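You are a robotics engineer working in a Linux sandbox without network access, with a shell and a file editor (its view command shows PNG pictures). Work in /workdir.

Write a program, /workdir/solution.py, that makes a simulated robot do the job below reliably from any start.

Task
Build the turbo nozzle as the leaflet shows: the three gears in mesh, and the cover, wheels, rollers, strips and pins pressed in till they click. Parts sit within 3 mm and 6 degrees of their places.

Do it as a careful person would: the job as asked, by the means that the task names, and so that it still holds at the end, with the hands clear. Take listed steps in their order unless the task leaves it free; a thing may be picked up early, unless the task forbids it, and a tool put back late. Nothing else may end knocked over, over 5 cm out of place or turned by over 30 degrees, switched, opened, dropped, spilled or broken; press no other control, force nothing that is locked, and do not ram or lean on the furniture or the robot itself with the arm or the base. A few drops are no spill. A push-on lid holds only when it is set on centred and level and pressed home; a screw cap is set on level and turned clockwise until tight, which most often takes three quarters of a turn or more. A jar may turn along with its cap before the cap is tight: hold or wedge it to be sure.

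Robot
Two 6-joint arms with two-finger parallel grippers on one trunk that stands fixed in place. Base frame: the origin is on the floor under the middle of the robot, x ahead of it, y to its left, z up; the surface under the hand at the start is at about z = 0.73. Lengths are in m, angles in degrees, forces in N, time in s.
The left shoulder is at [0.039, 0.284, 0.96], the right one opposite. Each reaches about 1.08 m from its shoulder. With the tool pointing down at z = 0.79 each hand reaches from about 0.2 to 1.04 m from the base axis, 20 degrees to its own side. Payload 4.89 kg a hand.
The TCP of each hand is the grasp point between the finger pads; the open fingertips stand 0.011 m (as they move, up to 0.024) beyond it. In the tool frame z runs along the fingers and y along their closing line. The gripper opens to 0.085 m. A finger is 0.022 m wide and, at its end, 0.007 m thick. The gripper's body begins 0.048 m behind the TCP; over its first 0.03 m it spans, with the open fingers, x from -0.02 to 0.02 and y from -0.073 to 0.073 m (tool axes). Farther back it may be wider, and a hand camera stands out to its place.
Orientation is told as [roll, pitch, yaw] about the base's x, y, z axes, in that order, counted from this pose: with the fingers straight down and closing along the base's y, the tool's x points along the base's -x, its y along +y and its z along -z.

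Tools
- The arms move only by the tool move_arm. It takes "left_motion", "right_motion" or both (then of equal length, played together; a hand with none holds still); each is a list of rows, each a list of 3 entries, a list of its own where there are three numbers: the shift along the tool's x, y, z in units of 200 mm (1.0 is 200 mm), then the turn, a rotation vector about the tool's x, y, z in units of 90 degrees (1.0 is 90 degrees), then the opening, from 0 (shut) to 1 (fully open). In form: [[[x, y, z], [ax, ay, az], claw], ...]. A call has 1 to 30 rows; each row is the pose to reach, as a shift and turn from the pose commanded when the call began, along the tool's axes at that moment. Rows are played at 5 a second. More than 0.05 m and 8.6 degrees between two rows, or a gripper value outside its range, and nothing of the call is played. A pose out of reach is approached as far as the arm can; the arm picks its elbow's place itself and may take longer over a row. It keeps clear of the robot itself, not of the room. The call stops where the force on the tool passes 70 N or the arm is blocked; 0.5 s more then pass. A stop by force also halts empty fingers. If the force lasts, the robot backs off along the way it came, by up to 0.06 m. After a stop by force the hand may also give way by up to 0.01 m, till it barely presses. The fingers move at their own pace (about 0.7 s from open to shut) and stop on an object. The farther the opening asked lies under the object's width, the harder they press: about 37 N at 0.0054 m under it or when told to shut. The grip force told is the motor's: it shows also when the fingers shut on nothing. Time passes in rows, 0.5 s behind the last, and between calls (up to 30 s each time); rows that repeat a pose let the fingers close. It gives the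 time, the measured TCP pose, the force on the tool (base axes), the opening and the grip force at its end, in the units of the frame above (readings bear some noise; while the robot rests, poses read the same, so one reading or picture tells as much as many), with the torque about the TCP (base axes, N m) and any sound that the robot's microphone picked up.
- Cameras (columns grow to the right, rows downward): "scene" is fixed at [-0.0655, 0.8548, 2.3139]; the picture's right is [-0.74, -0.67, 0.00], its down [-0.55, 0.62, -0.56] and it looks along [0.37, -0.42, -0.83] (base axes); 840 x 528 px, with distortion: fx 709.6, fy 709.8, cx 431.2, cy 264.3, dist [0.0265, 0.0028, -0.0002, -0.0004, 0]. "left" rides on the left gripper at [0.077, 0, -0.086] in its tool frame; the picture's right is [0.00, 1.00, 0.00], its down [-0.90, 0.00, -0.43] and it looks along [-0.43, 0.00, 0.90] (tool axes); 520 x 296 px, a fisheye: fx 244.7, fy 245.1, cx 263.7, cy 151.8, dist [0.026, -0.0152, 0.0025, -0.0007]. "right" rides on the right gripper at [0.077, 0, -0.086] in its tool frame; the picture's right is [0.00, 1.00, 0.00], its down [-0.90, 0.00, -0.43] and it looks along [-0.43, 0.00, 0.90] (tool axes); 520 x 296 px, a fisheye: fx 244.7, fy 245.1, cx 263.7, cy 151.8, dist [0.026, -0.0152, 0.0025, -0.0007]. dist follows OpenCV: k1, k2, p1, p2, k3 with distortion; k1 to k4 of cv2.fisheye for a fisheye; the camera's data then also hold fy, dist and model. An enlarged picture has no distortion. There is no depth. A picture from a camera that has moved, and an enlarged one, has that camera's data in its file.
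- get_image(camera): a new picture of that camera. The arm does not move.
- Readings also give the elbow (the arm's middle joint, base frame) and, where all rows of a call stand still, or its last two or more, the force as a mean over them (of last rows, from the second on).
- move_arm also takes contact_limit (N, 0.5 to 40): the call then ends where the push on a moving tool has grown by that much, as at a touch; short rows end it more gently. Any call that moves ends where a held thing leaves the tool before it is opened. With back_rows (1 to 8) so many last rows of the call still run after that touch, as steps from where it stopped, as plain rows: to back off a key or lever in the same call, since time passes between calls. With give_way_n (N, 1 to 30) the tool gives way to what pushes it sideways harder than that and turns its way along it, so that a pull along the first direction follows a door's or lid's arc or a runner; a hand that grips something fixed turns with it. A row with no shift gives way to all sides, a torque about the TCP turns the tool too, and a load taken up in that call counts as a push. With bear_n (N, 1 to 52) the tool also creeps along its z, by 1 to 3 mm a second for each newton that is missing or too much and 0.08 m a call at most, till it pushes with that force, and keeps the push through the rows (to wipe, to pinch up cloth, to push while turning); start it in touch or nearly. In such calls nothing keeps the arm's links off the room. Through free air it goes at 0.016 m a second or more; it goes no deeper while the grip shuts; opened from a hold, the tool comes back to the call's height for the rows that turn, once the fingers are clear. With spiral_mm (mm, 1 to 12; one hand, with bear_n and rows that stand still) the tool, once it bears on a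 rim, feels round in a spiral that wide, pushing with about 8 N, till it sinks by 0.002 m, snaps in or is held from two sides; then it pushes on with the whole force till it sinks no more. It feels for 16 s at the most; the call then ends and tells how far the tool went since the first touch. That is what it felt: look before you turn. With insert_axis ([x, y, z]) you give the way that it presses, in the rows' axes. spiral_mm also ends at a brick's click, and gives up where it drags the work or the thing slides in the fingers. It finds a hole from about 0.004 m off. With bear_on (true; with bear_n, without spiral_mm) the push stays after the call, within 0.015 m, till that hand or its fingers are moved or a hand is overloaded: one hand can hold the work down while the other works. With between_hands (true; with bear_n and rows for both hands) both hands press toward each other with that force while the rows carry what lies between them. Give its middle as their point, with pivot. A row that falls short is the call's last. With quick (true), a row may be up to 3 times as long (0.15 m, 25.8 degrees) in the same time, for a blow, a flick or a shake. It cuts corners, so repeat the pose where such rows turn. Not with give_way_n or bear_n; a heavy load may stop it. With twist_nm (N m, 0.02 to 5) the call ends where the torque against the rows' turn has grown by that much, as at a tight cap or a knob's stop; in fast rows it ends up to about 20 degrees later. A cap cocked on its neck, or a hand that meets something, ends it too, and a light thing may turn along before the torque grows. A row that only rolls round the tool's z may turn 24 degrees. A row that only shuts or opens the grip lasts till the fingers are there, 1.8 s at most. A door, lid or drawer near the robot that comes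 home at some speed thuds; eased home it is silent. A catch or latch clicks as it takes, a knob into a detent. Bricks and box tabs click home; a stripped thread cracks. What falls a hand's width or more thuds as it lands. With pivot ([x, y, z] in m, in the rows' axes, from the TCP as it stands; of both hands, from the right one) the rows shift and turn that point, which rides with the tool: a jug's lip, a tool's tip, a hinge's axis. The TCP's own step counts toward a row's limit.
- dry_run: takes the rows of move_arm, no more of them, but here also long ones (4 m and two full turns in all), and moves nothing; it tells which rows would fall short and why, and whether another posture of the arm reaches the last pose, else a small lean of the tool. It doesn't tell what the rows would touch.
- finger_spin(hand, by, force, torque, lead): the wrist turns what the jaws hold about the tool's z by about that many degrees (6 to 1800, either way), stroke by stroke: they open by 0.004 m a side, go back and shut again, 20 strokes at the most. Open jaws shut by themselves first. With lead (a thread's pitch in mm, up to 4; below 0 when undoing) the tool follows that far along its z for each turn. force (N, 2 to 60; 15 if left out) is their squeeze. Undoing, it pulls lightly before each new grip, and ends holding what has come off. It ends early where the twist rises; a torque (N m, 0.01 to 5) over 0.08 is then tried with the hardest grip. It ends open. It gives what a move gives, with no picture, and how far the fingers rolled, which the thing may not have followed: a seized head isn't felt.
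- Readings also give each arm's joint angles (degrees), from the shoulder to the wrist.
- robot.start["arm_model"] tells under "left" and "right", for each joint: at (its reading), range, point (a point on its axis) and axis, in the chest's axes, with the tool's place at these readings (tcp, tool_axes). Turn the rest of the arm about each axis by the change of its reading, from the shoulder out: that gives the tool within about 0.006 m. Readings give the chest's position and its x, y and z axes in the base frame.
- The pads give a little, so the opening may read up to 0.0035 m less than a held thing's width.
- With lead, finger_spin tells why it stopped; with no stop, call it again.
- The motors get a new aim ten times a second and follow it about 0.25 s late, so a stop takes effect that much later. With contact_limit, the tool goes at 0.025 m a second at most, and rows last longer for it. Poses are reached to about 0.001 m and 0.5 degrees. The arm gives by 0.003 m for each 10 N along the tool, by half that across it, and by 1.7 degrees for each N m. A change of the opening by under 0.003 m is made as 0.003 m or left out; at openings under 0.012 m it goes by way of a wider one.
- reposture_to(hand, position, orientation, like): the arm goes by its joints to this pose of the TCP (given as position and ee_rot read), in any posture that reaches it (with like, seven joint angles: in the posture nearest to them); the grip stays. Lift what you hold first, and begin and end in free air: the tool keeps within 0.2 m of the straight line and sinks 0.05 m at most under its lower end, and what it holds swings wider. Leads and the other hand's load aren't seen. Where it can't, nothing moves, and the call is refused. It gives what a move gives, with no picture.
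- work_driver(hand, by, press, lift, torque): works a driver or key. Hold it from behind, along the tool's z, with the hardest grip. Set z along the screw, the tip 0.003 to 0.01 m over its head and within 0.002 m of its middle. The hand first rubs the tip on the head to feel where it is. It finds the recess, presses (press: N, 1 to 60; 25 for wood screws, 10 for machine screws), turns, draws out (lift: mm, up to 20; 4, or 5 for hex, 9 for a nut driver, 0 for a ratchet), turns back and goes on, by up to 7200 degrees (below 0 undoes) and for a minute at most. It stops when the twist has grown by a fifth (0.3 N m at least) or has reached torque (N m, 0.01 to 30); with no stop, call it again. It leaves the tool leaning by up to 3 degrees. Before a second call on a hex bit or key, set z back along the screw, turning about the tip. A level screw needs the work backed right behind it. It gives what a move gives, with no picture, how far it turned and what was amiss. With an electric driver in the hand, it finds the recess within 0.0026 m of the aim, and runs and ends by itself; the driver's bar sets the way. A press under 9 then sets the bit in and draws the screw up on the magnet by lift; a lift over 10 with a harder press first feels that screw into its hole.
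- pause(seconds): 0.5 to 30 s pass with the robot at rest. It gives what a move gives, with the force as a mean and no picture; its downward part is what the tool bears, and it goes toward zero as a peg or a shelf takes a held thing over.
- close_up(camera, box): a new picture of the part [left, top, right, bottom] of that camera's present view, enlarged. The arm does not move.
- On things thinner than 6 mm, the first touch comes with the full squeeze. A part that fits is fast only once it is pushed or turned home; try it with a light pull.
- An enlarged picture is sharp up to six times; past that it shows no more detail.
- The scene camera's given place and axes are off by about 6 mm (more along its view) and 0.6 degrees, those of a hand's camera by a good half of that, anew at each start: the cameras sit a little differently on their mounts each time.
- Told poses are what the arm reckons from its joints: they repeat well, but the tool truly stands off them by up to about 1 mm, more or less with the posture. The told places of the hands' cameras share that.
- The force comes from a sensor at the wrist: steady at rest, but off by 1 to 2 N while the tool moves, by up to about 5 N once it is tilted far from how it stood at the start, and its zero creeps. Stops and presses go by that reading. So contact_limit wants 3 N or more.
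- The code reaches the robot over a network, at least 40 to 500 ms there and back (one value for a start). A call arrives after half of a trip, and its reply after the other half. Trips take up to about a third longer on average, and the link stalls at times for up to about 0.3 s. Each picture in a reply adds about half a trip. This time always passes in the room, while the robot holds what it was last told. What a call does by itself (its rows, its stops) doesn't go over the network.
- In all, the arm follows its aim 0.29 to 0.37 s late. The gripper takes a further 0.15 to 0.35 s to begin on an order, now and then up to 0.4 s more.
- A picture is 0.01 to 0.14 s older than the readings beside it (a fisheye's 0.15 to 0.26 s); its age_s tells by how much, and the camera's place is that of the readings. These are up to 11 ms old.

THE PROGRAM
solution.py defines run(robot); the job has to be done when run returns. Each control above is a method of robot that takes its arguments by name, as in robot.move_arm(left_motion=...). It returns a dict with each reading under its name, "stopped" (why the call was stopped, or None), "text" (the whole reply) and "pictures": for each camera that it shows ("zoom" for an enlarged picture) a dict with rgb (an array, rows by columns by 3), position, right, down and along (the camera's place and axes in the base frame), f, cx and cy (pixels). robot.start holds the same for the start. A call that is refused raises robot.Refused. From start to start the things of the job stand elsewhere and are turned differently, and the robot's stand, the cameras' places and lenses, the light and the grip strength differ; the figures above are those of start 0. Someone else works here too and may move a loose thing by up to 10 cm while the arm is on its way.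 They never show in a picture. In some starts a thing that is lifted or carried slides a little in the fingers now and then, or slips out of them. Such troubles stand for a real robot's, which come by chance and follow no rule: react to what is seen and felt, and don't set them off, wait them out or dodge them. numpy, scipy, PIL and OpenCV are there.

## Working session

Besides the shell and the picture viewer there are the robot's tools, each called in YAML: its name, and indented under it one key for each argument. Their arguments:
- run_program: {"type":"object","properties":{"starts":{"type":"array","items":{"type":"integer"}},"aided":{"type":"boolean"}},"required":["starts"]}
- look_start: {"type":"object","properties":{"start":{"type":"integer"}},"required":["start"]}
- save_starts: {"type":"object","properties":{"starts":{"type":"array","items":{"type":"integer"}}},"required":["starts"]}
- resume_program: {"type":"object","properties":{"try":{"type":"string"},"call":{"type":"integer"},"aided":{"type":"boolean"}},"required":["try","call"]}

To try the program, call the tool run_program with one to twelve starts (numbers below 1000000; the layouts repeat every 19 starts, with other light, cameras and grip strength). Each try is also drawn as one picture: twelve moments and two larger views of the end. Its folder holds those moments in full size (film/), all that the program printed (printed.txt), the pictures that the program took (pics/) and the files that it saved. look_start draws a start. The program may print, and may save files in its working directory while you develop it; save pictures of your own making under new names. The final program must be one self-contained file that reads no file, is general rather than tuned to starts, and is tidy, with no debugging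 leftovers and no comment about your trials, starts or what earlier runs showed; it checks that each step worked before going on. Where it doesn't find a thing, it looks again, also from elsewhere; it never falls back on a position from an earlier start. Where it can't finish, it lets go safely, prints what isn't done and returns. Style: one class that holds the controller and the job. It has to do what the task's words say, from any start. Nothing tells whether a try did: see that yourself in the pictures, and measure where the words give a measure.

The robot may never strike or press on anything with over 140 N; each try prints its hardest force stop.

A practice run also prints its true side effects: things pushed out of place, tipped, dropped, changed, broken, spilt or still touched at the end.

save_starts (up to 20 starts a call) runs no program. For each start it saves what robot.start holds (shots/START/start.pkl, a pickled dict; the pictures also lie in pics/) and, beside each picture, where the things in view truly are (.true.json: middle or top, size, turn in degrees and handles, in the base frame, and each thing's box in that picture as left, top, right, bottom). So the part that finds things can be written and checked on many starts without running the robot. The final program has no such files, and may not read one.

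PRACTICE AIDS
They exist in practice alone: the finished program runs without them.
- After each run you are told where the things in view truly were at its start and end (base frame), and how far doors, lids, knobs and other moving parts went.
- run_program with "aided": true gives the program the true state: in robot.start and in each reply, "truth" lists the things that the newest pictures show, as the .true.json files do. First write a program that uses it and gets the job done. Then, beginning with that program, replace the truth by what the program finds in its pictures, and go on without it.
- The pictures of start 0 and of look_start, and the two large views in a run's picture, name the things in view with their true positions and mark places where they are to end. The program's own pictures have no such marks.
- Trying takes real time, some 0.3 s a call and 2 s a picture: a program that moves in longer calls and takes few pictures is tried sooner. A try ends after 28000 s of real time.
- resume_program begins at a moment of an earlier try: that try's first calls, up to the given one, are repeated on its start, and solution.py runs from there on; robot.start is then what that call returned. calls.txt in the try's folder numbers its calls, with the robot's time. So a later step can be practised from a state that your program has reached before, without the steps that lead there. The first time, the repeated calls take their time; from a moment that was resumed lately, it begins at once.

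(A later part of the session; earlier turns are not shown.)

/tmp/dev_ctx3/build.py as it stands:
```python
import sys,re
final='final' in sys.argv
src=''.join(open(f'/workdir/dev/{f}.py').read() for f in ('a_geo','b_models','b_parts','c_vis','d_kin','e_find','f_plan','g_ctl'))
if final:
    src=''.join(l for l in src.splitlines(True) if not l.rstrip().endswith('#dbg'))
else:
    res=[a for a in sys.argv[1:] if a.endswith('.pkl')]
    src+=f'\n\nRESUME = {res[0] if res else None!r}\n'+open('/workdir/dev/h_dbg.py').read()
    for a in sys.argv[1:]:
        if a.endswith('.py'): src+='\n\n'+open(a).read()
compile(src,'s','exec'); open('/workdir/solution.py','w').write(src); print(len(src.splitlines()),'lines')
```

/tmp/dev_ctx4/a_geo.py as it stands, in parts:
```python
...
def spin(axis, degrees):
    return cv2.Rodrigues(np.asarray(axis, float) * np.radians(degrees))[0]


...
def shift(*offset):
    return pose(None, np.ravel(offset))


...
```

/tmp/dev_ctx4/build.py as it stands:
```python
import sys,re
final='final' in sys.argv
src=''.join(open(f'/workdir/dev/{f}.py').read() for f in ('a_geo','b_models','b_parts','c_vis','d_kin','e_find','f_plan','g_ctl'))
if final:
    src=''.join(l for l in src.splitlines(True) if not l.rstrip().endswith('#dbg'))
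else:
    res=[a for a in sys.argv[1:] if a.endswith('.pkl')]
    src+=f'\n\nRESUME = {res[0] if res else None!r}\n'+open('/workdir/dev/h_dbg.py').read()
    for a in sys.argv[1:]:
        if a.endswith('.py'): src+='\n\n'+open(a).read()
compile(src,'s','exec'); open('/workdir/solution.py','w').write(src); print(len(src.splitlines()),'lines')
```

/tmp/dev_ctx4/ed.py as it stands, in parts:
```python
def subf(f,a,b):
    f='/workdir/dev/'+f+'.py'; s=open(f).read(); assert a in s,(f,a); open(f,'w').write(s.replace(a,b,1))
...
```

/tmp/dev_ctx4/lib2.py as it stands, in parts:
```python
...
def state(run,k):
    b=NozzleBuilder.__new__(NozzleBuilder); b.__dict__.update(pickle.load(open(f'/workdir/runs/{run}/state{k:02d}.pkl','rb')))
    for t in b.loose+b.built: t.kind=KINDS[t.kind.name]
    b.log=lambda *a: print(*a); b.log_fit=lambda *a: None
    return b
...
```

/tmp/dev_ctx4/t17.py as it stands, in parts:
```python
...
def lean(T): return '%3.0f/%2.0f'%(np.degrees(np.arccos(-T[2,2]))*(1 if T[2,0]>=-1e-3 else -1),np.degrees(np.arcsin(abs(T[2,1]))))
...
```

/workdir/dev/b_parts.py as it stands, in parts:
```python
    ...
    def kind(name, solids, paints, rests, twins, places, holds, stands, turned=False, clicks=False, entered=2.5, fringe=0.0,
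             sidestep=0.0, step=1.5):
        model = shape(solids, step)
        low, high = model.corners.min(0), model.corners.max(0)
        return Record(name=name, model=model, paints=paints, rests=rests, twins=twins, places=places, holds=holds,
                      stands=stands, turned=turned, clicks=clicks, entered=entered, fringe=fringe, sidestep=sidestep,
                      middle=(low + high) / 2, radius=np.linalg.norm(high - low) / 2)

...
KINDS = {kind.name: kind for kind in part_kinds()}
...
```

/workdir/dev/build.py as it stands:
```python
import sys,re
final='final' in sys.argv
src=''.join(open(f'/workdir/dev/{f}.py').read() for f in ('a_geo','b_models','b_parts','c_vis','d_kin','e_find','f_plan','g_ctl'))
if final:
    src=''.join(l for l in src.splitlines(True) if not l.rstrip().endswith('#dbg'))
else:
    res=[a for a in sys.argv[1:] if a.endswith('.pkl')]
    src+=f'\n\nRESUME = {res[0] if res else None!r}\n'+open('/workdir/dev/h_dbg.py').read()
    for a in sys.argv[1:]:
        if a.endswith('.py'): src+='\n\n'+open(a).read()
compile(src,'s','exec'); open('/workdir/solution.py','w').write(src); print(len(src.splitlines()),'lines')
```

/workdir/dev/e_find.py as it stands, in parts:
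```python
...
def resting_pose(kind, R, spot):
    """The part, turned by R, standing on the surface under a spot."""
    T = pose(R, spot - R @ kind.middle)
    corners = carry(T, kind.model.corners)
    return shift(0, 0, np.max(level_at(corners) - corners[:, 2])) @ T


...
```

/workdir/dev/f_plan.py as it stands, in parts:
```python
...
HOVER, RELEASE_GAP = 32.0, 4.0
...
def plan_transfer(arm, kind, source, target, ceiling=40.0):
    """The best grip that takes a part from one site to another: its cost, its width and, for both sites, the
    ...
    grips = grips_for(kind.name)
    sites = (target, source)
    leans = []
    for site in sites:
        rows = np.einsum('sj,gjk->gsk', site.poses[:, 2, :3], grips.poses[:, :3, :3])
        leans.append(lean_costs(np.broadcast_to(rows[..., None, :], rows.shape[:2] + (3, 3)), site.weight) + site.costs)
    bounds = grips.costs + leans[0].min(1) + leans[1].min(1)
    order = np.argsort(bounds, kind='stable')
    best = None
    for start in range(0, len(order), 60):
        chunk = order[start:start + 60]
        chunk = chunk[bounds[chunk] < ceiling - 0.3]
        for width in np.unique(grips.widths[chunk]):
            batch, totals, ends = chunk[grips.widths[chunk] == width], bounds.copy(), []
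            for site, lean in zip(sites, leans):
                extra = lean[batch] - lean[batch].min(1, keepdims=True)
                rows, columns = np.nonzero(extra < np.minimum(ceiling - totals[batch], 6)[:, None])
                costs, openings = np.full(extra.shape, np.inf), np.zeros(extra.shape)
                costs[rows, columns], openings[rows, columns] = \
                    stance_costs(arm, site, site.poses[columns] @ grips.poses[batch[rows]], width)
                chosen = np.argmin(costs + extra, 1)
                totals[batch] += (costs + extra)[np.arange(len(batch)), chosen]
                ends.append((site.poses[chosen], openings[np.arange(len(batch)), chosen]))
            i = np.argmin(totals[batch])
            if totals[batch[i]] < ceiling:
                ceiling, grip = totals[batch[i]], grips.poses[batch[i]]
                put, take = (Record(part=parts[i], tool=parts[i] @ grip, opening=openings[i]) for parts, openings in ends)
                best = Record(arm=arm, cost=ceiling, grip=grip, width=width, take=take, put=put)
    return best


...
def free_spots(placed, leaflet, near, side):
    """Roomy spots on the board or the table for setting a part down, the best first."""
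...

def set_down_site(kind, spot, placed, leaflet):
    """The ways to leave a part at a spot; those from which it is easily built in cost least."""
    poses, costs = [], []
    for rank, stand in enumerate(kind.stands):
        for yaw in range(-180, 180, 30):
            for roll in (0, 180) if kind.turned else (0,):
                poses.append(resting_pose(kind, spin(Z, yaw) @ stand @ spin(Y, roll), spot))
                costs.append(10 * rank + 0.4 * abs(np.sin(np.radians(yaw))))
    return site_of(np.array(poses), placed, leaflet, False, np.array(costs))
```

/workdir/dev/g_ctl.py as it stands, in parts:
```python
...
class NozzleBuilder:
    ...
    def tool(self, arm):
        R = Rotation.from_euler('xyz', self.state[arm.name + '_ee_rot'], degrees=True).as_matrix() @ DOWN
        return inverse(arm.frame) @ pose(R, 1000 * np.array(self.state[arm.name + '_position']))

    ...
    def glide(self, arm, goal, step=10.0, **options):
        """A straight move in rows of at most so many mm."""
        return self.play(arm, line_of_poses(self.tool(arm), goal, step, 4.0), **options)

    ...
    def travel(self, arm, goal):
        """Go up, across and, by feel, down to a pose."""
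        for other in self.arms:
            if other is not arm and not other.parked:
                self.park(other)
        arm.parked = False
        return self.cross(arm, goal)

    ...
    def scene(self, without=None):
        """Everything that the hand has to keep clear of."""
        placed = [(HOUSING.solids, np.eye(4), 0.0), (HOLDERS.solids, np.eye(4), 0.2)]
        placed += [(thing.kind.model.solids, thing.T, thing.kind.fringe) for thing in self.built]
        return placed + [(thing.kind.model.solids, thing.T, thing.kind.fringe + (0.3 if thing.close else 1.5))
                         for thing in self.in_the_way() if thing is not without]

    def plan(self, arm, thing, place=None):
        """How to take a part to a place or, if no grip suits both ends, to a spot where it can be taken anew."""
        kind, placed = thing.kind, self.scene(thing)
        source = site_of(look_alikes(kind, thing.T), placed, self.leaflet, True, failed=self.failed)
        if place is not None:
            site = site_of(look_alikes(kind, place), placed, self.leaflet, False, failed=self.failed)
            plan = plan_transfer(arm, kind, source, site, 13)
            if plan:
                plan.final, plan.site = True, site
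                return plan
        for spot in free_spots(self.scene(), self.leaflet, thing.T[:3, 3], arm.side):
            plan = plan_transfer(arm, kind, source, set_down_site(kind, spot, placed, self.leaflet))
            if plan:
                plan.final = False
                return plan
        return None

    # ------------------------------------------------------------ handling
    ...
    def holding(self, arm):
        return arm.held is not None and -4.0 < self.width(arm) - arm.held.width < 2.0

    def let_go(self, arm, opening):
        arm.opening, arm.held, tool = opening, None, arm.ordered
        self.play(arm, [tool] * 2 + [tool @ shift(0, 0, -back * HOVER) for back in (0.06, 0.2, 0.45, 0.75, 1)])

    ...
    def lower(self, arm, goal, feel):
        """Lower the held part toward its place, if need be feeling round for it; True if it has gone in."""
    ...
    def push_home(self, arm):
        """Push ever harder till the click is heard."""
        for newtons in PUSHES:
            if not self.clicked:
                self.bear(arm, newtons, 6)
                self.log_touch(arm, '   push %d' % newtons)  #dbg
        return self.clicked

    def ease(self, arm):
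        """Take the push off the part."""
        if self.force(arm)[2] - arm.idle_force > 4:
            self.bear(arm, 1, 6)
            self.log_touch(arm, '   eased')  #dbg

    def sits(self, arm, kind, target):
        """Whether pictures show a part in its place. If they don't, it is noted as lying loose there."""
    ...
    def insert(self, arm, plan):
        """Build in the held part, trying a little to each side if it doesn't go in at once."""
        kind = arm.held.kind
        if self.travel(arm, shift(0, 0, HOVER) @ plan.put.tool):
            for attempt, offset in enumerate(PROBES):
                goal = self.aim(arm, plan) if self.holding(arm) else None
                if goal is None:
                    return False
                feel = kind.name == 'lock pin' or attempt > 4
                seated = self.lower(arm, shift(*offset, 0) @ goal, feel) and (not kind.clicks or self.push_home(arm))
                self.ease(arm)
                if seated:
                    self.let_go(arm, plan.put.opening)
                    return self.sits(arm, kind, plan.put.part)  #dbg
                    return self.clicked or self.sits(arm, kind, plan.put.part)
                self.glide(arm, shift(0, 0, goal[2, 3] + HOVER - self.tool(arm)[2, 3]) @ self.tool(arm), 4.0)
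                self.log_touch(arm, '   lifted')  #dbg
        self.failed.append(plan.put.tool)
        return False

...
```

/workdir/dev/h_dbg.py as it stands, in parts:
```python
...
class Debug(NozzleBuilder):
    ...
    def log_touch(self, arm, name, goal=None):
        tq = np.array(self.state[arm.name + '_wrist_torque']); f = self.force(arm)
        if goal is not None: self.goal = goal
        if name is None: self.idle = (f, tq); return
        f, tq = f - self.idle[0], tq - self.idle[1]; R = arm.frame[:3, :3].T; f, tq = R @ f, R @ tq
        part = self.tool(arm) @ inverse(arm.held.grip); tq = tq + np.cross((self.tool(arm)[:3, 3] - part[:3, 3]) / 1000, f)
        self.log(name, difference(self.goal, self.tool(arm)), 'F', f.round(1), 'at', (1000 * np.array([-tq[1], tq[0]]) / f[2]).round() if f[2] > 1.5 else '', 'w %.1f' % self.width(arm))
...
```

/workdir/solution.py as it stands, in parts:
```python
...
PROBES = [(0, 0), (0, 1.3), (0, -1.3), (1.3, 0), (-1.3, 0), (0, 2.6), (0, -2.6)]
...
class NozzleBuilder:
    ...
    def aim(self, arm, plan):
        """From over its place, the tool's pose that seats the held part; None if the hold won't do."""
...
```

```bash
cd /workdir; cat dev/e_find.py; cat dev/t25.py; cat dev/h_dbg.py
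```

```text
# ---------------------------------------------------------------- finding parts by their paint
# A paint is a range of log(red / green) and log(blue / green), both counted from the board's grey,
# and a range of log brightness counted from the bare surface nearby.

PAINTS = {'red': ((0.62, 9), (-0.35, 0.3), (-9, 9)), 'orange': ((0.42, 0.8), (-9, -0.38), (-9, 9)),
          'yellow': ((0.0, 0.36), (-9, -0.7), (-9, 9)), 'blue': ((-9, -0.32), (0.38, 9), (-9, 9)),
          'glass': ((-0.45, -0.16), (0.05, 0.34), (-0.6, 9)), 'black': ((-0.11, 0.06), (-0.02, 0.17), (-9, -0.62)),
          'grey': ((-0.11, -0.01), (0.05, 0.16), (-0.62, 9)), 'pale': ((-0.08, 0.07), (-0.09, 0.07), (-0.3, 9))}
WOOD = np.array([0.17, -0.29, -0.15])
SHRINK = 2
SURE, LIKELY = 0.95, 0.62


def tints(view):
    """Log red / green, log blue / green and log green of a picture, at reduced size."""
    small = cv2.resize(view.rgb.astype(np.float32), None, fx=1 / SHRINK, fy=1 / SHRINK, interpolation=cv2.INTER_AREA)
    red, green, blue = cv2.split(np.log(cv2.GaussianBlur(small, (0, 0), 0.8) + 1))
    return np.dstack([red - green, blue - green, green])


def small_pixels(view):
    rows, columns = np.indices(np.array(view.rgb.shape[:2]) // SHRINK)
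    return (np.dstack([columns, rows]) + 0.5) * SHRINK - 0.5


def on_board(points, margin=0.0):
    return (points[..., 0] > BOARD_X[0] - margin) & (points[..., 0] < BOARD_X[1] + margin) & \
        (np.abs(points[..., 1]) < BOARD_Y[1] + margin)


def in_housing(point):
    return -55 < point[0] < 97 and abs(point[1]) < 139


def level_at(points):
    return np.where(on_board(points), BOARD_LEVEL, TABLE_LEVEL)


def pixels_per_mm(view, point):
    return view.f / max((point - view.camera[:3, 3]) @ view.camera[:3, 2], 1.0)


def stencil(view, solids, T, corner=(0, 0), cell=SHRINK, size=None):
    """The area that placed solids cover in the view, on a grid of cells that starts at a corner."""
    mask = np.zeros(np.array(view.rgb.shape[:2]) // SHRINK if size is None else size[::-1], np.uint8)
    for solid in solids:
        pixels = np.clip((project(view, carry(T, solid.corners)) - corner + 0.5) / cell - 0.5, -4000, 4000)
        cv2.fillConvexPoly(mask, cv2.convexHull(np.rint(pixels * 8).astype(np.int32)), 1, cv2.LINE_8, 3)
    return mask


def grown(mask, cells):
    return cv2.dilate(mask.astype(np.uint8), cv2.getStructuringElement(cv2.MORPH_ELLIPSE, (2 * int(cells) + 1,) * 2))


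def backdrop(light, bare, size):
    """The brightness of a bare surface around each pixel, leaving out what stands out from it."""
    small = [cv2.resize(a.astype(np.float32), None, fx=0.25, fy=0.25, interpolation=cv2.INTER_NEAREST) for a in (light, bare)]
    level = usual = np.median(light[bare]) if bare.mean() > 0.01 else np.percentile(light, 80)
    for spread in (0.3, 0.12, 0.08):
        weight = small[1] / (1 + ((small[0] - level) / spread) ** 4)
        total, count = (cv2.GaussianBlur(a, (0, 0), size / 4) for a in (weight * small[0], weight))
        level = (total + 0.003 * usual) / (count + 0.003)
    return cv2.resize(level, light.shape[::-1])


def outlined(light, area, reach):
    """The parts of an evenly coloured area that lie between sharp edges: a white thing may be no brighter than the board."""
    slope = np.hypot(*(cv2.Sobel(light, cv2.CV_32F, *d, scale=0.125) for d in ((1, 0), (0, 1))))
    inner = grown(~area, 2) == 0
    sharp = inner & (slope > max(0.025, 4 * np.median(slope[inner]) if inner.any() else 0))
    return area & (grown(grown(sharp, reach) == 0, reach) == 0)


def paint_view(view, grey, blocked):
    """Add to a view a mask for each paint; blocked marks the pixels that show known things."""
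    tint = tints(view) - np.r_[grey, 0].astype(np.float32)
    pixels = small_pixels(view)
    scale = pixels_per_mm(view, on_level(view, np.array(view.rgb.shape[1::-1]) / 2, 0)) / SHRINK
    over_board = on_board(on_level(view, pixels, BOARD_LEVEL), 1.5)
    over_table = ~over_board & ~on_board(on_level(view, pixels, TABLE_LEVEL), 1.5)
    board = (np.abs(tint[..., :2]).max(-1) < 0.06) & over_board & ~blocked
    wood = (np.abs(tint[..., :2] - WOOD[:2]).max(-1) < 0.1) & over_table & ~blocked
    light = tint[..., 2].copy()
    tint[..., 2] -= np.where(over_board, backdrop(tint[..., 2], board, 16 * scale),
                             backdrop(tint[..., 2], wood, 16 * scale) - WOOD[2])
    view.paints = {name: cv2.inRange(tint, *(tuple(float(v) for v in ends) for ends in zip(*ranges))) > 0
                   for name, ranges in PAINTS.items()}
    plain = over_table & (np.abs(tint[..., :2] + (0, 0.02)).max(-1) < 0.1)
    view.paints['pale'] &= over_board
    view.paints['white'] = (view.paints['pale'] & (tint[..., 2] > 0.1)) | (plain & (tint[..., 2] > -0.55))
    view.paints['whitish'] = view.paints['white'] | outlined(light, view.paints['pale'] & ~blocked, 6 * scale)
    view.paints['black'] |= plain & (tint[..., 2] < -0.3)
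    view.blocked, view.scale = blocked, scale
    return view


def by_outline(view, kind):
    """A white part may hardly stand out from the board; where it is sought above all, its outline has to do."""
    return view.sought is kind and kind.paints == ['white']


def paint_of(view, kind):
    return np.any([view.paints[name] for name in kind.paints], 0) & ~view.blocked


def paint_scores(view, kind, T, shifts):
    """For each shift in the picture: the painted share of the part's area less that of a band around it."""
    cell = max(1.0, kind.radius ** 0.5 / 2.6 * pixels_per_mm(view, T[:3, 3]))
    pixels = project(view, carry(T, kind.model.corners))
    corner = pixels.min(0) - 3 * cell
    size = np.minimum((pixels.max(0) - corner) / cell + 4, 200).astype(int)
    inside = stencil(view, kind.model.solids, T, corner, cell, size)
    if kind.name not in view.maps:
        seen = np.pad(np.dstack([paint_of(view, kind), ~view.blocked]).astype(np.float32), ((1, 1), (1, 1), (0, 0)))
        view.maps[kind.name] = seen
    seen, shares = view.maps[kind.name], []
    for mask in (inside, grown(inside, 2) - inside):
        spots = (np.argwhere(mask)[:, ::-1] + 0.5) * cell + corner - 0.5
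        spots = spots[::1 + len(spots) // 150]
        columns, rows = (np.clip(((spots[:, i] + shifts[:, i:i + 1] + 0.5) // SHRINK).astype(int) + 1, 0,
                                 seen.shape[1 - i] - 1) for i in (0, 1))
        painted, counted = seen.reshape(-1, 2)[rows * seen.shape[1] + columns].sum(1).T
        shares.append(painted / np.maximum(counted, 0.6 * len(spots) + 1e-6))
    return shares[0] - shares[1]


def resting_pose(kind, R, spot):
    """The part, turned by R, standing on the surface under a spot."""
    T = pose(R, spot - R @ kind.middle)
    corners = carry(T, kind.model.corners)
    return shift(0, 0, np.max(level_at(corners) - corners[:, 2])) @ T


def guesses(view, kind, pixel, reach, rotations, count):
    """The best few poses for a part that shows within reach (mm) of a pixel."""
    found = []
    for R in rotations:
        T = resting_pose(kind, R, on_level(view, pixel, 5.0))
        T = resting_pose(kind, R, on_level(view, pixel, carry(T, kind.middle)[2]))
        scale = pixels_per_mm(view, T[:3, 3])
        step = max(1.0, kind.radius ** 0.5 / 3 * scale)
        shifts = square_of_shifts(reach * scale, max(2 * step, reach * scale / 6))
        best = shifts[np.argmax(paint_scores(view, kind, T, shifts))]
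        shifts = best + square_of_shifts(max(3 * step, reach * scale / 6), step)
        scores = (0.25 if by_outline(view, kind) else 0.6) * paint_scores(view, kind, T, shifts)
        points, tangents = visible_lines(kind.model, T, view)
        if len(points) > 8:
            every = 1 + len(points) // 120
            pixels, normals = drawn_lines(view, T, points[::every], tangents[::every])
            scores += slide_scores(view, pixels, normals, shifts, max(2.0, min(1.5 * step, 8.0))) / len(pixels)
        middle = carry(T, kind.middle)
        moved = on_level(view, project(view, middle) + shifts[np.argmax(scores)], middle[2])
        found.append((scores.max(), shift(moved - middle) @ T))
    chosen = []
    for _, T in sorted(found, key=lambda item: -item[0]):
        if len(chosen) < count and all(apart(kind, T, other)[1] > 22 for other in chosen):
            chosen.append(T)
    return chosen


def apart(kind, A, B):
    """The distance and the least angle between two poses of a part."""
    turns = [A[:3, :3] @ twin for twin in kind.twins]
    if kind.turned:
        angle = min(angle_between(R[:, 1], B[:3, 1]) for R in turns)
    else:
        angle = min(np.degrees(np.arccos(np.clip((np.sum(R * B[:3, :3]) - 1) / 2, -1, 1))) for R in turns)
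    return np.linalg.norm(A[:3, 3] - B[:3, 3]), angle


@lru_cache(maxsize=None)
def resting_rotations(name):
    kind = KINDS[name]
    rotations = []
    for rest in kind.rests:
        for yaw in np.arange(0, 360, 6 if kind.radius > 80 else 10 if kind.radius > 35 else 15):
            T = pose(spin(Z, yaw) @ rest)
            if all(apart(kind, T, other)[1] > 5.5 for other in rotations):
                rotations.append(T)
    return [T[:3, :3] for T in rotations]


def deepened(kind, T, views):
    """The pose moved along the first view's line of sight to where the last view agrees best."""
    points, tangents = visible_lines(kind.model, T, views[-1])
    if len(views) < 2 or len(points) < 8:
        return T
    ray = unit(T[:3, 3] - views[0].camera[:3, 3])
    steps = np.arange(-24, 14.1, 1.5)
    shifts = project(views[-1], T[:3, 3] + steps[:, None] * ray) - project(views[-1], T[:3, 3])
    shifts = np.rint(shifts).astype(int)
    pixels, normals = drawn_lines(views[-1], T, points, tangents)
    scores = slide_scores(views[-1], pixels, normals, shifts, 5.0) / len(points)
    scores += 0.6 * paint_scores(views[-1], kind, T, shifts) - 0.003 * np.abs(steps)
    return shift(steps[np.argmax(scores)] * ray) @ T


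def rated(kind, fit, views):
    """A finding with a score that tells how well its edges and its paint show."""
    still = np.zeros((1, 2), int)
    shown = np.mean([in_picture(view, project(view, carry(fit.T, kind.model.corners))).mean() for view in views])
    paint = np.mean([paint_scores(view, kind, fit.T, still)[0] for view in views])
    if by_outline(views[0], kind):
        area = stencil(views[0], kind.model.solids, fit.T) > 0
        pale = views[0].paints['pale'][area].sum() / (area.sum() + 1)
        paint = max(paint, 0.45 * min(pale / 0.8, 1) ** 2)
    corners = carry(fit.T, kind.model.corners)
    gap = np.min(corners[:, 2] - np.where(on_board(corners, -2), BOARD_LEVEL, TABLE_LEVEL))
    score = fit.share * (0.7 + 0.3 * shown) + 0.5 * paint - max(0.45 - paint, 0) - 0.04 * max(-gap - 2, 0)
    return Record(kind=kind, T=fit.T, score=score, share=fit.share, paint=paint, gap=gap, close=len(views) > 1)


def fitted(kind, T, views):
    coarse = kind.radius ** 0.5 / 1.6
    slack = (8, 8, 8, 20, 20, 20) if len(views) > 1 else (8, 8, 1.5, 6, 6, 20)
    return rated(kind, refine(kind.model, T, views, (coarse, 0.65 * coarse, 1.2, 0.7), slack), views)


def best_of(findings):
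    return max(findings, key=lambda thing: thing.score)


def identify(kind, views, pixel, reach):
    """The best pose for a part of a kind near a pixel of the first view."""
    starts = guesses(views[0], kind, pixel, reach, resting_rotations(kind.name), 5 if len(views) > 1 else 2)
    if len(views) == 1:
        return best_of(fitted(kind, T, views) for T in starts)
    best = best_of(fitted(kind, T, views) for T in starts[:2] + [deepened(kind, T, views) for T in starts])
    lean = min(15.0, 500 / kind.radius)
    starts = [nudged(best.T, np.r_[0, 0, 0, lean * axis]) for axis in (X, -X, Y, -Y, 0 * Z)]
    return best_of([best] + [fitted(kind, T, views) for T in starts])


def blobs(view, kind, free):
    """The pixels around which the kind's main paint gathers, the densest first."""
    size = kind.radius / 2.5
    paint = view.paints['whitish' if by_outline(view, kind) else kind.paints[0]]
    density = cv2.GaussianBlur((paint & free).astype(np.float32), (0, 0), size * view.scale)
    span = 2 * int(size * view.scale) + 1
    peaks = np.argwhere((density >= cv2.dilate(density, np.ones((span, span)))) & (density > 1.3 / size))
    return [(peak[::-1] + 0.5) * SHRINK - 0.5 for peak in sorted(peaks, key=lambda peak: -density[tuple(peak)])[:5]]


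def footprint(thing):
    return cv2.convexHull(carry(thing.T, thing.kind.model.corners)[:, :2].astype(np.float32))


def gap_between(first, second):
    """How far two findings lie apart, as seen from above."""
    outlines = [footprint(first), footprint(second)]
    return min(-cv2.pointPolygonTest(outline, corner.tolist(), True)
               for outline, other in (outlines, outlines[::-1]) for corner in other[:, 0])


def overlap(first, second):
    """Whether two findings claim the same room, as seen from above."""
    outlines = [footprint(first), footprint(second)]
    shared = cv2.intersectConvexConvex(*outlines)[0]
    return shared > 0.45 * min(cv2.contourArea(outline) for outline in outlines)


def search(view, kinds):
    """All parts of some kinds that show in a view."""
    found, free = [], ~view.blocked
    for kind in sorted(kinds, key=lambda kind: (kind.paints[0] in ('black', 'white'), -kind.radius)):
        for pixel in blobs(view, kind, free):
            thing = identify(kind, [view], pixel, 6 + kind.radius / 4)
            if thing.score > LIKELY and thing.paint > 0.25:
                found.append(thing)
            if thing.score > SURE:
                free = free & (grown(stencil(view, kind.model.solids, thing.T), 2) == 0)
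    return found


def leaflet_end(view, grey, side):
    """How far the leaflet reaches to one side, or None if its end doesn't show."""
    ys = side * np.arange(100.0, 330, 3)
    points = np.stack([along(1, ys, LEAFLET_FOOT + LEAFLET_SLOPE * h, TABLE_LEVEL + h) for h in (12, 30, 50, 70)])
    pixels = project(view, points)
    tint = cv2.remap(tints(view), ((pixels + 0.5) / SHRINK - 0.5).astype(np.float32), None, cv2.INTER_LINEAR)
    votes = np.where(tint[..., 1] - grey[1] > 0.6 * WOOD[1], 1, -1) * in_picture(view, pixels)
    tally = np.cumsum(votes.sum(0))
    end = np.argmax(tally)
    return ys[end] if min(tally[end], tally[end] - tally[-1]) > 10 else None


def dark_tray(view, blocked, height):
    """Rough poses for the housing: the largest dark patch in a view from above."""
    light = tints(view)[..., 2]
    dark = (light < np.percentile(light[~blocked], 70) - 0.6) & ~blocked
    dark = cv2.morphologyEx(dark.astype(np.uint8), cv2.MORPH_CLOSE, np.ones((5, 5)))
    dark = cv2.morphologyEx(dark, cv2.MORPH_OPEN, np.ones((21, 21)))
    count, labels, stats, _ = cv2.connectedComponentsWithStats(dark)
    if count < 2:
        return []
    spots = on_level(view, small_pixels(view)[labels == 1 + np.argmax(stats[1:, 4])], height + 10)[:, :2]
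    middle, (length, width), yaw = cv2.minAreaRect(spots.astype(np.float32))
    yaw = (yaw + 90 * (length > width) + 90) % 180 - 90
    return [pose(spin(Z, yaw + off), (*middle, height)) @ shift(-21, 0, 0) for off in (0, -4, 4, -8, 8)]
exec(open('/workdir/dev/lib2.py').read())
b=state('016_start39',9); kind=KINDS['bristle strip']; arm=b.arms[1]
b.loose=[t for t in b.loose if t.kind is not kind]
for n in (92,):
    v=view('016_start39',n); T=view('016_start39',n-1).tool@shift(0,0,HOVER)@inverse(v.d['held'][1])
thing=Record(kind=kind,T=T,score=1.1,close=True); b.loose.append(thing); print(T.round(2),arm.frame[:3,3])
placed=b.scene(thing); source=site_of(look_alikes(kind,thing.T),placed,b.leaflet,True)
lean=lambda T:(round(np.degrees(np.arccos(-T[2,2]))),T[:2,2].round(1).tolist())
for spot in free_spots(b.scene(),b.leaflet,thing.T[:3,3],arm.side)+[np.array([-30,-380.,0]),np.array([60,-480.,0])]:
    t0=time.time(); p=plan_transfer(arm,kind,source,set_down_site(kind,spot,placed,b.leaflet))
    print(spot,p and (round(p.cost,1),p.width,lean(p.take.tool),lean(p.put.tool),p.put.part[2,:3].round(1),p.put.part[:2,2].round(1)),round(time.time()-t0,1))
g=grips_for(kind.name); tools=T@g.poses; L=lean_costs(tools,1.0); ok=np.isfinite(L)
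c,o=np.full(len(L),np.inf),None
for w in (11.6,70):
    m=ok&(g.widths==w); c[m]=stance_costs(arm,source,tools[m],w)[0]
ang=np.degrees(np.arccos(np.clip(-g.poses[:,2,2],-1,1))).round()
for w in (11.6,70):
  print(w,[(int(a),round(float((c+L+g.costs)[(ang==a)&(g.widths==w)].min()),1)) for a in np.unique(ang[g.widths==w]) if ok[(ang==a)&(g.widths==w)].any()])


import os, pickle, json, time
np.set_printoptions(linewidth=200, suppress=True, precision=2)


class Counting:
    def __init__(self, robot):
        self._robot, self.calls, self.start, self.Refused = robot, 0, robot.start, robot.Refused
    def __getattr__(self, name):
        f = getattr(self._robot, name)
        def call(**kw):
            self.calls += 1
            return f(**kw)
        return call


class Debug(NozzleBuilder):
    def __init__(self, robot):
        robot = Counting(robot); self.t0 = time.time(); self.n = 0; self.was = False
        self.out = open('log.txt', 'w', buffering=1); os.makedirs('v', exist_ok=True)
        if RESUME:
            self.robot, self.state = robot, robot.start
            d = pickle.load(open(RESUME, 'rb')); robot.calls = d.pop('calls'); self.state = {**d.pop('state'), **robot.start}
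            self.__dict__.update(d); self.was = True
            for t in self.loose + self.built: t.kind = KINDS[t.kind.name]
        else:
            super().__init__(robot)
    def prepare(self): return self.was or super().prepare()
    def pick_steps(self, steps): return steps
    def checkpoint(self, kind):
        d = {k: v for k, v in self.__dict__.items() if k not in ('robot', 'out', 't0', 'n', 'was', 'goal', 'idle')}; d['calls'] = self.robot.calls
        pickle.dump(d, open('state%02d.pkl' % len(self.built), 'wb'))
        self.log('=== step', len(self.built), kind and kind.name, 'call', self.robot.calls, 'real %.0f cpu %.0f' % (time.time() - self.t0, time.process_time()))
    def log(self, *a):
        print('%5.0f' % self.state['time'], *['%.2f' % v if isinstance(v, (float, np.floating)) else v for v in a], file=self.out)
    def log_move(self, arm, goal, options):
        if self.state['stopped']: self.log('      stopped:', self.state['stopped'][:14 if 'contact_limit' in options else 150], options, difference(goal, self.tool(arm)))
        elif np.abs(difference(goal, self.tool(arm))).max() > 4 and abs(self.force(arm)[2]) < 6: self.log('      short', difference(goal, self.tool(arm)))
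        for l in self.state['text'].split('\n'):
            if 'sound' in l.lower() or 'heard' in l.lower(): self.log('      ', l[:120])
    def log_touch(self, arm, name, goal=None):
        tq = np.array(self.state[arm.name + '_wrist_torque']); f = self.force(arm)
        if goal is not None: self.goal = goal
        if name is None: self.idle = (f, tq); return
        f, tq = f - self.idle[0], tq - self.idle[1]; R = arm.frame[:3, :3].T; f, tq = R @ f, R @ tq
        part = self.tool(arm) @ inverse(arm.held.grip); tq = tq + np.cross((self.tool(arm)[:3, 3] - part[:3, 3]) / 1000, f)
        self.log(name, difference(self.goal, self.tool(arm)), 'F', f.round(1), 'at', (1000 * np.array([-tq[1], tq[0]]) / f[2]).round() if f[2] > 1.5 else '', 'w %.1f' % self.width(arm))
    def log_view(self, arm, view):
        self.n += 1; view.n = self.n
        cv2.imwrite('v/%03d.png' % self.n, view.rgb[:, :, ::-1])
        pickle.dump(dict(f=view.f, centre=view.centre, camera=view.camera, tool=view.tool, opening=view.opening, grey=arm.grey, held=arm.held and (arm.held.kind.name, arm.held.grip, arm.held.width),
                         built=[(t.kind.name, t.T) for t in self.built], leaflet=self.leaflet), open('v/%03d.pkl' % self.n, 'wb'))
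    def log_fit(self, view, items, name):
        im = (255 * (view.rgb[:, :, ::-1] / 255.0) ** 0.65).astype(np.uint8).copy()
        for i, (m, T) in enumerate(items):
            p, t = visible_lines(m, T, view)
            if not len(p): continue
            for a, b in zip(*drawn_lines(view, T, p, t)):
                d = np.array([b[1], -b[0]]) * 1.2
                cv2.line(im, tuple(np.rint((a - d) * 16).astype(int)), tuple(np.rint((a + d) * 16).astype(int)), [(0, 255, 0), (255, 0, 255), (0, 0, 255)][i % 3], 1, cv2.LINE_AA, 4)
        cv2.putText(im, '%d %s' % (view.n, name), (3, 20), 0, 0.7, (0, 255, 255), 2)
        cv2.imwrite('v/%03d_%s.jpg' % (view.n, name), im); self.log('      picture', view.n, name) if False else None
    def log_plan(self, p):
        lean = lambda T: '%3.0f/%2.0f' % (np.degrees(np.arccos(min(1, -T[2, 2]))) * (1 if T[2, 0] >= -1e-3 else -1), np.degrees(np.arcsin(abs(T[2, 1]))))
        self.log('plan', 'NONE' if p is None else '%s %s c%.1f w%.0f %s>%s open %.0f %.0f to %s tip %s' % (p.arm.name, 'final' if p.final else 'VIA', p.cost, p.width, lean(p.take.tool), lean(p.put.tool), p.take.opening, p.put.opening, p.put.part[:3, 3], carry(p.grip, Z * fingertip(p.width))), 'pic', self.n)
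```

```bash
cd /workdir; export OMP_NUM_THREADS=1 OPENBLAS_NUM_THREADS=1; cat dev/d_kin.py; cat dev/lib2.py; cat > dev/t26.py <<'E'
exec(open('/workdir/dev/lib2.py').read())
b=state('016_start39',9); kind=KINDS['bristle strip']; arm=b.arms[1]
b.loose=[]
print(arm.frame[:3,3],arm.base)
place=kind.places[1]
for spot in ([-150,-200,0],[-150,-330,0],[-20,-300,0],[80,-300,0],[150,-300,0]):
    row=[]
    for yaw in range(0,360,45):
        T=resting_pose(kind,spin(Z,yaw)@spin(Y,90),np.array(spot,float))
        thing=Record(kind=kind,T=T,score=1.1,close=True); b.loose=[thing]
        p=b.plan(arm,thing,place)
        row.append('%d:%s'%(yaw,'-' if p is None else ('F' if p.final else 'v')+'%.1f'%p.cost))
    print(spot,*row)
E
time python3 dev/t26.py
```

```text
# ---------------------------------------------------------------- the arms

DOWN = np.diag([-1.0, 1.0, -1.0])
UPPER_ARM, FOREARM, WRIST_LINK, WRIST_OFFSET, HAND_LENGTH = 425, 392, 100, 134, 242
FULL_OPENING = 85.0


def posture(arm, T):
    """For tool poses in the base frame: the arm's heading and wrist angles, points along its links,
    and how much reach it has to spare."""
    wrist = T[..., :3, 3] - HAND_LENGTH * T[..., :3, 2]
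    out = wrist - arm.base
    span = np.maximum(np.hypot(out[..., 0], out[..., 1]), WRIST_OFFSET)
    heading = np.arctan2(out[..., 1], out[..., 0]) + arm.side * np.arcsin(WRIST_OFFSET / span)
    forward = along(2, 0, np.cos(heading), np.sin(heading))
    M = np.stack([forward, np.cross(Z, forward), Z + 0 * forward], -2) @ T[..., :3, :3] @ DOWN
    pitch, roll = np.arctan2(M[..., 0, 2], M[..., 2, 2]), np.arctan2(M[..., 1, 0], M[..., 1, 1])
    angles = np.degrees(np.stack([heading, pitch, -np.arcsin(np.clip(M[..., 1, 2], -1, 1)), roll], -1))

    def in_plane(ahead, above):
        return ahead[..., None] * forward + above[..., None] * Z

    knuckle = wrist - WRIST_LINK * in_plane(np.cos(pitch), -np.sin(pitch))
    ahead, above = np.sum((knuckle - arm.base) * forward, -1), knuckle[..., 2] - arm.base[2]
    length = np.hypot(ahead, above)
    bend = (UPPER_ARM ** 2 + length ** 2 - FOREARM ** 2) / (2 * UPPER_ARM * length)
    rise = np.arctan2(above, ahead) + np.arccos(np.clip(bend, -1, 1))
    elbow, cuff = arm.base + UPPER_ARM * in_plane(np.cos(rise), np.sin(rise)), arm.base + in_plane(ahead, above)
    spare = np.minimum(np.minimum(ahead - 200, UPPER_ARM + FOREARM - 8 - length),
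                       4 * ((80, 70, 168) - np.abs(angles[..., 1:])).min(-1))
    return Record(angles=angles, spare=spare, links=np.stack([(elbow + cuff) / 2, cuff, knuckle, wrist], -2))


def tool_rotation(angles):
    return Rotation.from_euler('Z', angles[0], degrees=True).as_matrix() @ \
        Rotation.from_euler('YXZ', angles[1:], degrees=True).as_matrix() @ DOWN


def line_of_poses(start, goal, length=4.0, angle=1.0):
    """Poses on the straight way to a goal, at most so many mm and degrees apart."""
    step = difference(start, goal)
    count = int(max(np.linalg.norm(step[:3]) / length, np.linalg.norm(step[3:]) / angle)) + 1
    return [nudged(start, step * (i + 1) / count) for i in range(count)]


def eased(poses, length=42.0, angle=7.2):
    """Rows picked from closely spaced poses so that the move starts and ends gently."""
    steps = np.array([difference(a, b) for a, b in zip(poses, poses[1:])])
    cost = np.maximum(np.linalg.norm(steps[:, :3], axis=1) / length, np.linalg.norm(steps[:, 3:], axis=1) / angle)
    done = np.r_[0, np.cumsum(cost)]
    count = int(done[-1]) + 3
    pace = np.minimum(np.minimum(np.arange(count), np.arange(count)[::-1]) + 0.8, 2.0)
    marks = np.cumsum(pace) / pace.sum() * done[-1]
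    return [poses[np.argmin(np.abs(done - mark))] for mark in marks[:-1]] + [poses[-1]]
import pickle, sys, time, json, glob, os
for f in ('a_geo','b_models','b_parts','c_vis','d_kin','e_find','f_plan','g_ctl','devtools'): exec(compile(open(f'/workdir/dev/{f}.py').read(),f,'exec'))
np.set_printoptions(linewidth=200,suppress=True,precision=2); cv2.setNumThreads(1)
def state(run,k):
    b=NozzleBuilder.__new__(NozzleBuilder); b.__dict__.update(pickle.load(open(f'/workdir/runs/{run}/state{k:02d}.pkl','rb')))
    for t in b.loose+b.built: t.kind=KINDS[t.kind.name]
    b.log=lambda *a: print(*a); b.log_fit=lambda *a: None
    return b
def view(run,n):
    d=pickle.load(open(f'/workdir/runs/{run}/v/{n:03d}.pkl','rb')); rgb=cv2.imread(f'/workdir/runs/{run}/v/{n:03d}.png')[:,:,::-1].copy()
    o=round(d['held'][2] if d['held'] else d['opening'])
    v=make_view(rgb,d['f'],d['centre'],d['camera'],[(screen(pad_solids(o)+linkage_solids(o)[:4]),d['tool'],0.5)])
    v.tool,v.opening,v.d,v.name=d['tool'],d['opening'],d,str(n); return v
def grid(ims,cols):
    ims=list(ims)+[0*ims[0]]*(-len(ims)%cols); return np.vstack([np.hstack(ims[i:i+cols]) for i in range(0,len(ims),cols)])
[590.87 -11.19 743.57] [  59.9 -419.8  960. ]
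[-150, -200, 0] 0:v8.0 45:v8.5 90:v8.5 135:v8.1 180:v12.0 225:v12.1 270:v8.1 315:v8.0
[-150, -330, 0] 0:v8.2 45:v8.6 90:v8.3 135:v8.9 180:v12.0 225:v12.1 270:v8.5 315:v8.2
[-20, -300, 0] 0:v8.6 45:v12.5 90:v12.3 135:v8.3 180:v8.0 225:v9.2 270:v9.0 315:v11.5
[80, -300, 0] 0:v12.1 45:- 90:v12.1 135:v14.9 180:v11.3 225:v13.4 270:v9.1 315:v12.6
[150, -300, 0] 0:v10.9 45:v11.7 90:v12.3 135:v12.3 180:v9.8 225:v12.3 270:v9.8 315:v8.6
real	0m47.743s
user	0m46.842s
sys	0m0.363s
```

```bash
cd /workdir; export OMP_NUM_THREADS=1 OPENBLAS_NUM_THREADS=1; cp -r dev /tmp/dev_ctx5; cat > /tmp/e1.py <<'E'
exec(open('/workdir/dev/ed.py').read())
subf('f_plan','''def set_down_site(kind, spot, placed, leaflet):
    """The ways to leave a part at a spot; those from which it is easily built in cost least."""
    poses, costs = [], []
    for rank, stand in enumerate(kind.stands):
        for yaw in range(-180, 180, 30):
            for roll in (0, 180) if kind.turned else (0,):
                poses.append(resting_pose(kind, spin(Z, yaw) @ stand @ spin(Y, roll), spot))
                costs.append(10 * rank + 0.4 * abs(np.sin(np.radians(yaw))))
''','''def set_down_site(kind, spot, placed, leaflet, side):
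    """The ways to leave a part at a spot; those from which it is easily built in cost least. A part on its side is
    best taken again with its top toward the arm's own side, where the hand has room to lean."""
    poses, costs = [], []
    for rank, stand in enumerate(kind.stands):
        for yaw in range(-180, 180, 30):
            for roll in (0, 180) if kind.turned else (0,):
                poses.append(resting_pose(kind, spin(Z, yaw) @ stand @ spin(Y, roll), spot))
                costs.append(10 * rank + 3 * (1 - side * poses[-1][1, 2]) if rank else 0.4 * abs(np.sin(np.radians(yaw))))
''')
subf('g_ctl','''        for spot in free_spots(self.scene(), self.leaflet, thing.T[:3, 3], arm.side):
            plan = plan_transfer(arm, kind, source, set_down_site(kind, spot, placed, self.leaflet))
            if plan:
                plan.final = False
                return plan
        return None
''','''        best = None
        for spot in free_spots(self.scene(), self.leaflet, thing.T[:3, 3], arm.side):
            if best is None or best.cost > 10:
                site = set_down_site(kind, spot, placed, self.leaflet, arm.side)
                best = plan_transfer(arm, kind, source, site, best.cost - 1.5 if best else 40) or best
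        return best
''')
subf('f_plan',"best = Record(arm=arm, cost=ceiling, grip=grip, width=width, take=take, put=put)","best = Record(arm=arm, cost=ceiling, grip=grip, width=width, take=take, put=put, site=target, final=False)")
subf('g_ctl',"                plan.final, plan.site = True, site\n","                plan.final = True\n")
subf('g_ctl','''        if self.travel(arm, shift(0, 0, HOVER) @ plan.put.tool):
            for attempt, offset in enumerate(PROBES):
                goal = self.aim(arm, plan) if self.holding(arm) else None
                if goal is None:
                    return False
                feel = kind.name == 'lock pin' or attempt > 4
                seated = self.lower(arm, shift(*offset, 0) @ goal, feel) and (not kind.clicks or self.push_home(arm))
                self.ease(arm)
                if seated:
                    self.let_go(arm, plan.put.opening)
                    return self.sits(arm, kind, plan.put.part)  #dbg
                    return self.clicked or self.sits(arm, kind, plan.put.part)
                self.glide(arm, shift(0, 0, goal[2, 3] + HOVER - self.tool(arm)[2, 3]) @ self.tool(arm), 4.0)
                self.log_touch(arm, '   lifted')  #dbg
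''','''        if self.travel(arm, shift(0, 0, HOVER) @ plan.put.tool):
            for attempt, offset in enumerate(PROBES):
                goal = self.aim(arm, plan) if self.holding(arm) else None
                if goal is None:
                    return False
                feel = kind.name == 'lock pin' or attempt > 4
                seated = self.lower(arm, shift(*offset, 0) @ goal, feel) and (not kind.clicks or self.push_home(arm))
                self.ease(arm)
                if not seated:
                    self.glide(arm, shift(0, 0, goal[2, 3] + HOVER - self.tool(arm)[2, 3]) @ self.tool(arm), 4.0)
                    self.log_touch(arm, '   lifted')  #dbg
                if seated or not self.holding(arm):
                    self.let_go(arm, plan.put.opening)
                    return self.sits(arm, kind, plan.put.part)  #dbg
                    return self.clicked or self.sits(arm, kind, plan.put.part)
''')
E
cat dev/ed.py; python3 /tmp/e1.py; python3 dev/st.py 016; cat > dev/t26.py <<'E'
exec(open('/workdir/dev/lib2.py').read())
b=state('016_start39',9); kind=KINDS['bristle strip']; arm=b.arms[1]
b.loose=[]
place=kind.places[1]
for spot,yaw in (([-150,-200,0],180),([-150,-330,0],225),([-20,-300,0],90),([80,-300,0],45),([80,-300,0],0),([150,-300,0],90)):
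    T=resting_pose(kind,spin(Z,yaw)@spin(Y,90),np.array(spot,float)); row=[]
    for i in range(5):
        thing=Record(kind=kind,T=T,score=1.1,close=True); b.loose=[thing]
        p=b.plan(arm,thing,place)
        if p is None: row.append('-'); break
        T=p.put.part; row.append(('F' if p.final else 'v')+'%.1f'%p.cost+str(T[:2,3].round())+str(T[:3,2].round(1)))
        if p.final: break
    print(spot,yaw,*row)
E
time python3 dev/t26.py
```

```text
def subf(f,a,b):
    f='/workdir/dev/'+f+'.py'; s=open(f).read(); assert a in s,(f,a); open(f,'w').write(s.replace(a,b,1))
def cutf(f,a,b,new):
    f='/workdir/dev/'+f+'.py'; s=open(f).read(); i=s.index(a); j=s.index(b,i); open(f,'w').write(s[:i]+new+s[j:])
38 
39 3:Fl^l^l^ 5:Fl^l2 8:vF~~ 9:vvvvvvF~
40 5:F2 8:vvvvF
41 2:Fl 5:?.F 8:v~F~l
42 2:F~hl 4:Fhl^l^hl^l^~l^s^~s^A~F 5:F24^~CADL.F24^~CAF24^24^~CAF 8:v~F~ 9:vF~
43 8:vF~~ 9:F~~
44 3:F~ 8:vF~
45 1:Fhl 2:F~ 6:Fm?F~l^~hl 7:..F 8:vF~
[-150, -200, 0] 180 v12.2[-140.  -83.][ 0. -1.  0.] v8.2[-140.   10.][0. 0. 1.] F2.6[ 36. -92.][0. 0. 1.]
[-150, -330, 0] 225 v12.3[-150. -203.][ 0. -1.  0.] v8.1[-150. -110.][0. 0. 1.] F2.6[ 36. -92.][0. 0. 1.]
[-20, -300, 0] 90 v12.6[-140. -303.][ 0. -1.  0.] v8.3[-140. -210.][0. 0. 1.] F2.6[ 36. -92.][0. 0. 1.]
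[80, -300, 0] 45 -
[80, -300, 0] 0 v12.4[ 170. -303.][ 0. -1.  0.] v9.7[ 150. -150.][0. 0. 1.] F2.7[ 36. -92.][0. 0. 1.]
[150, -300, 0] 90 v12.7[ 150. -143.][ 0. -1.  0.] v8.8[ 170. -310.][0. 0. 1.] F2.5[ 36. -92.][0. 0. 1.]
real	0m26.781s
user	0m26.550s
sys	0m0.220s
```

```bash
cd /workdir; python3 dev/build.py; python3 -c "import ast;ast.parse(open('solution.py').read())"
```

```text
1903 lines
```

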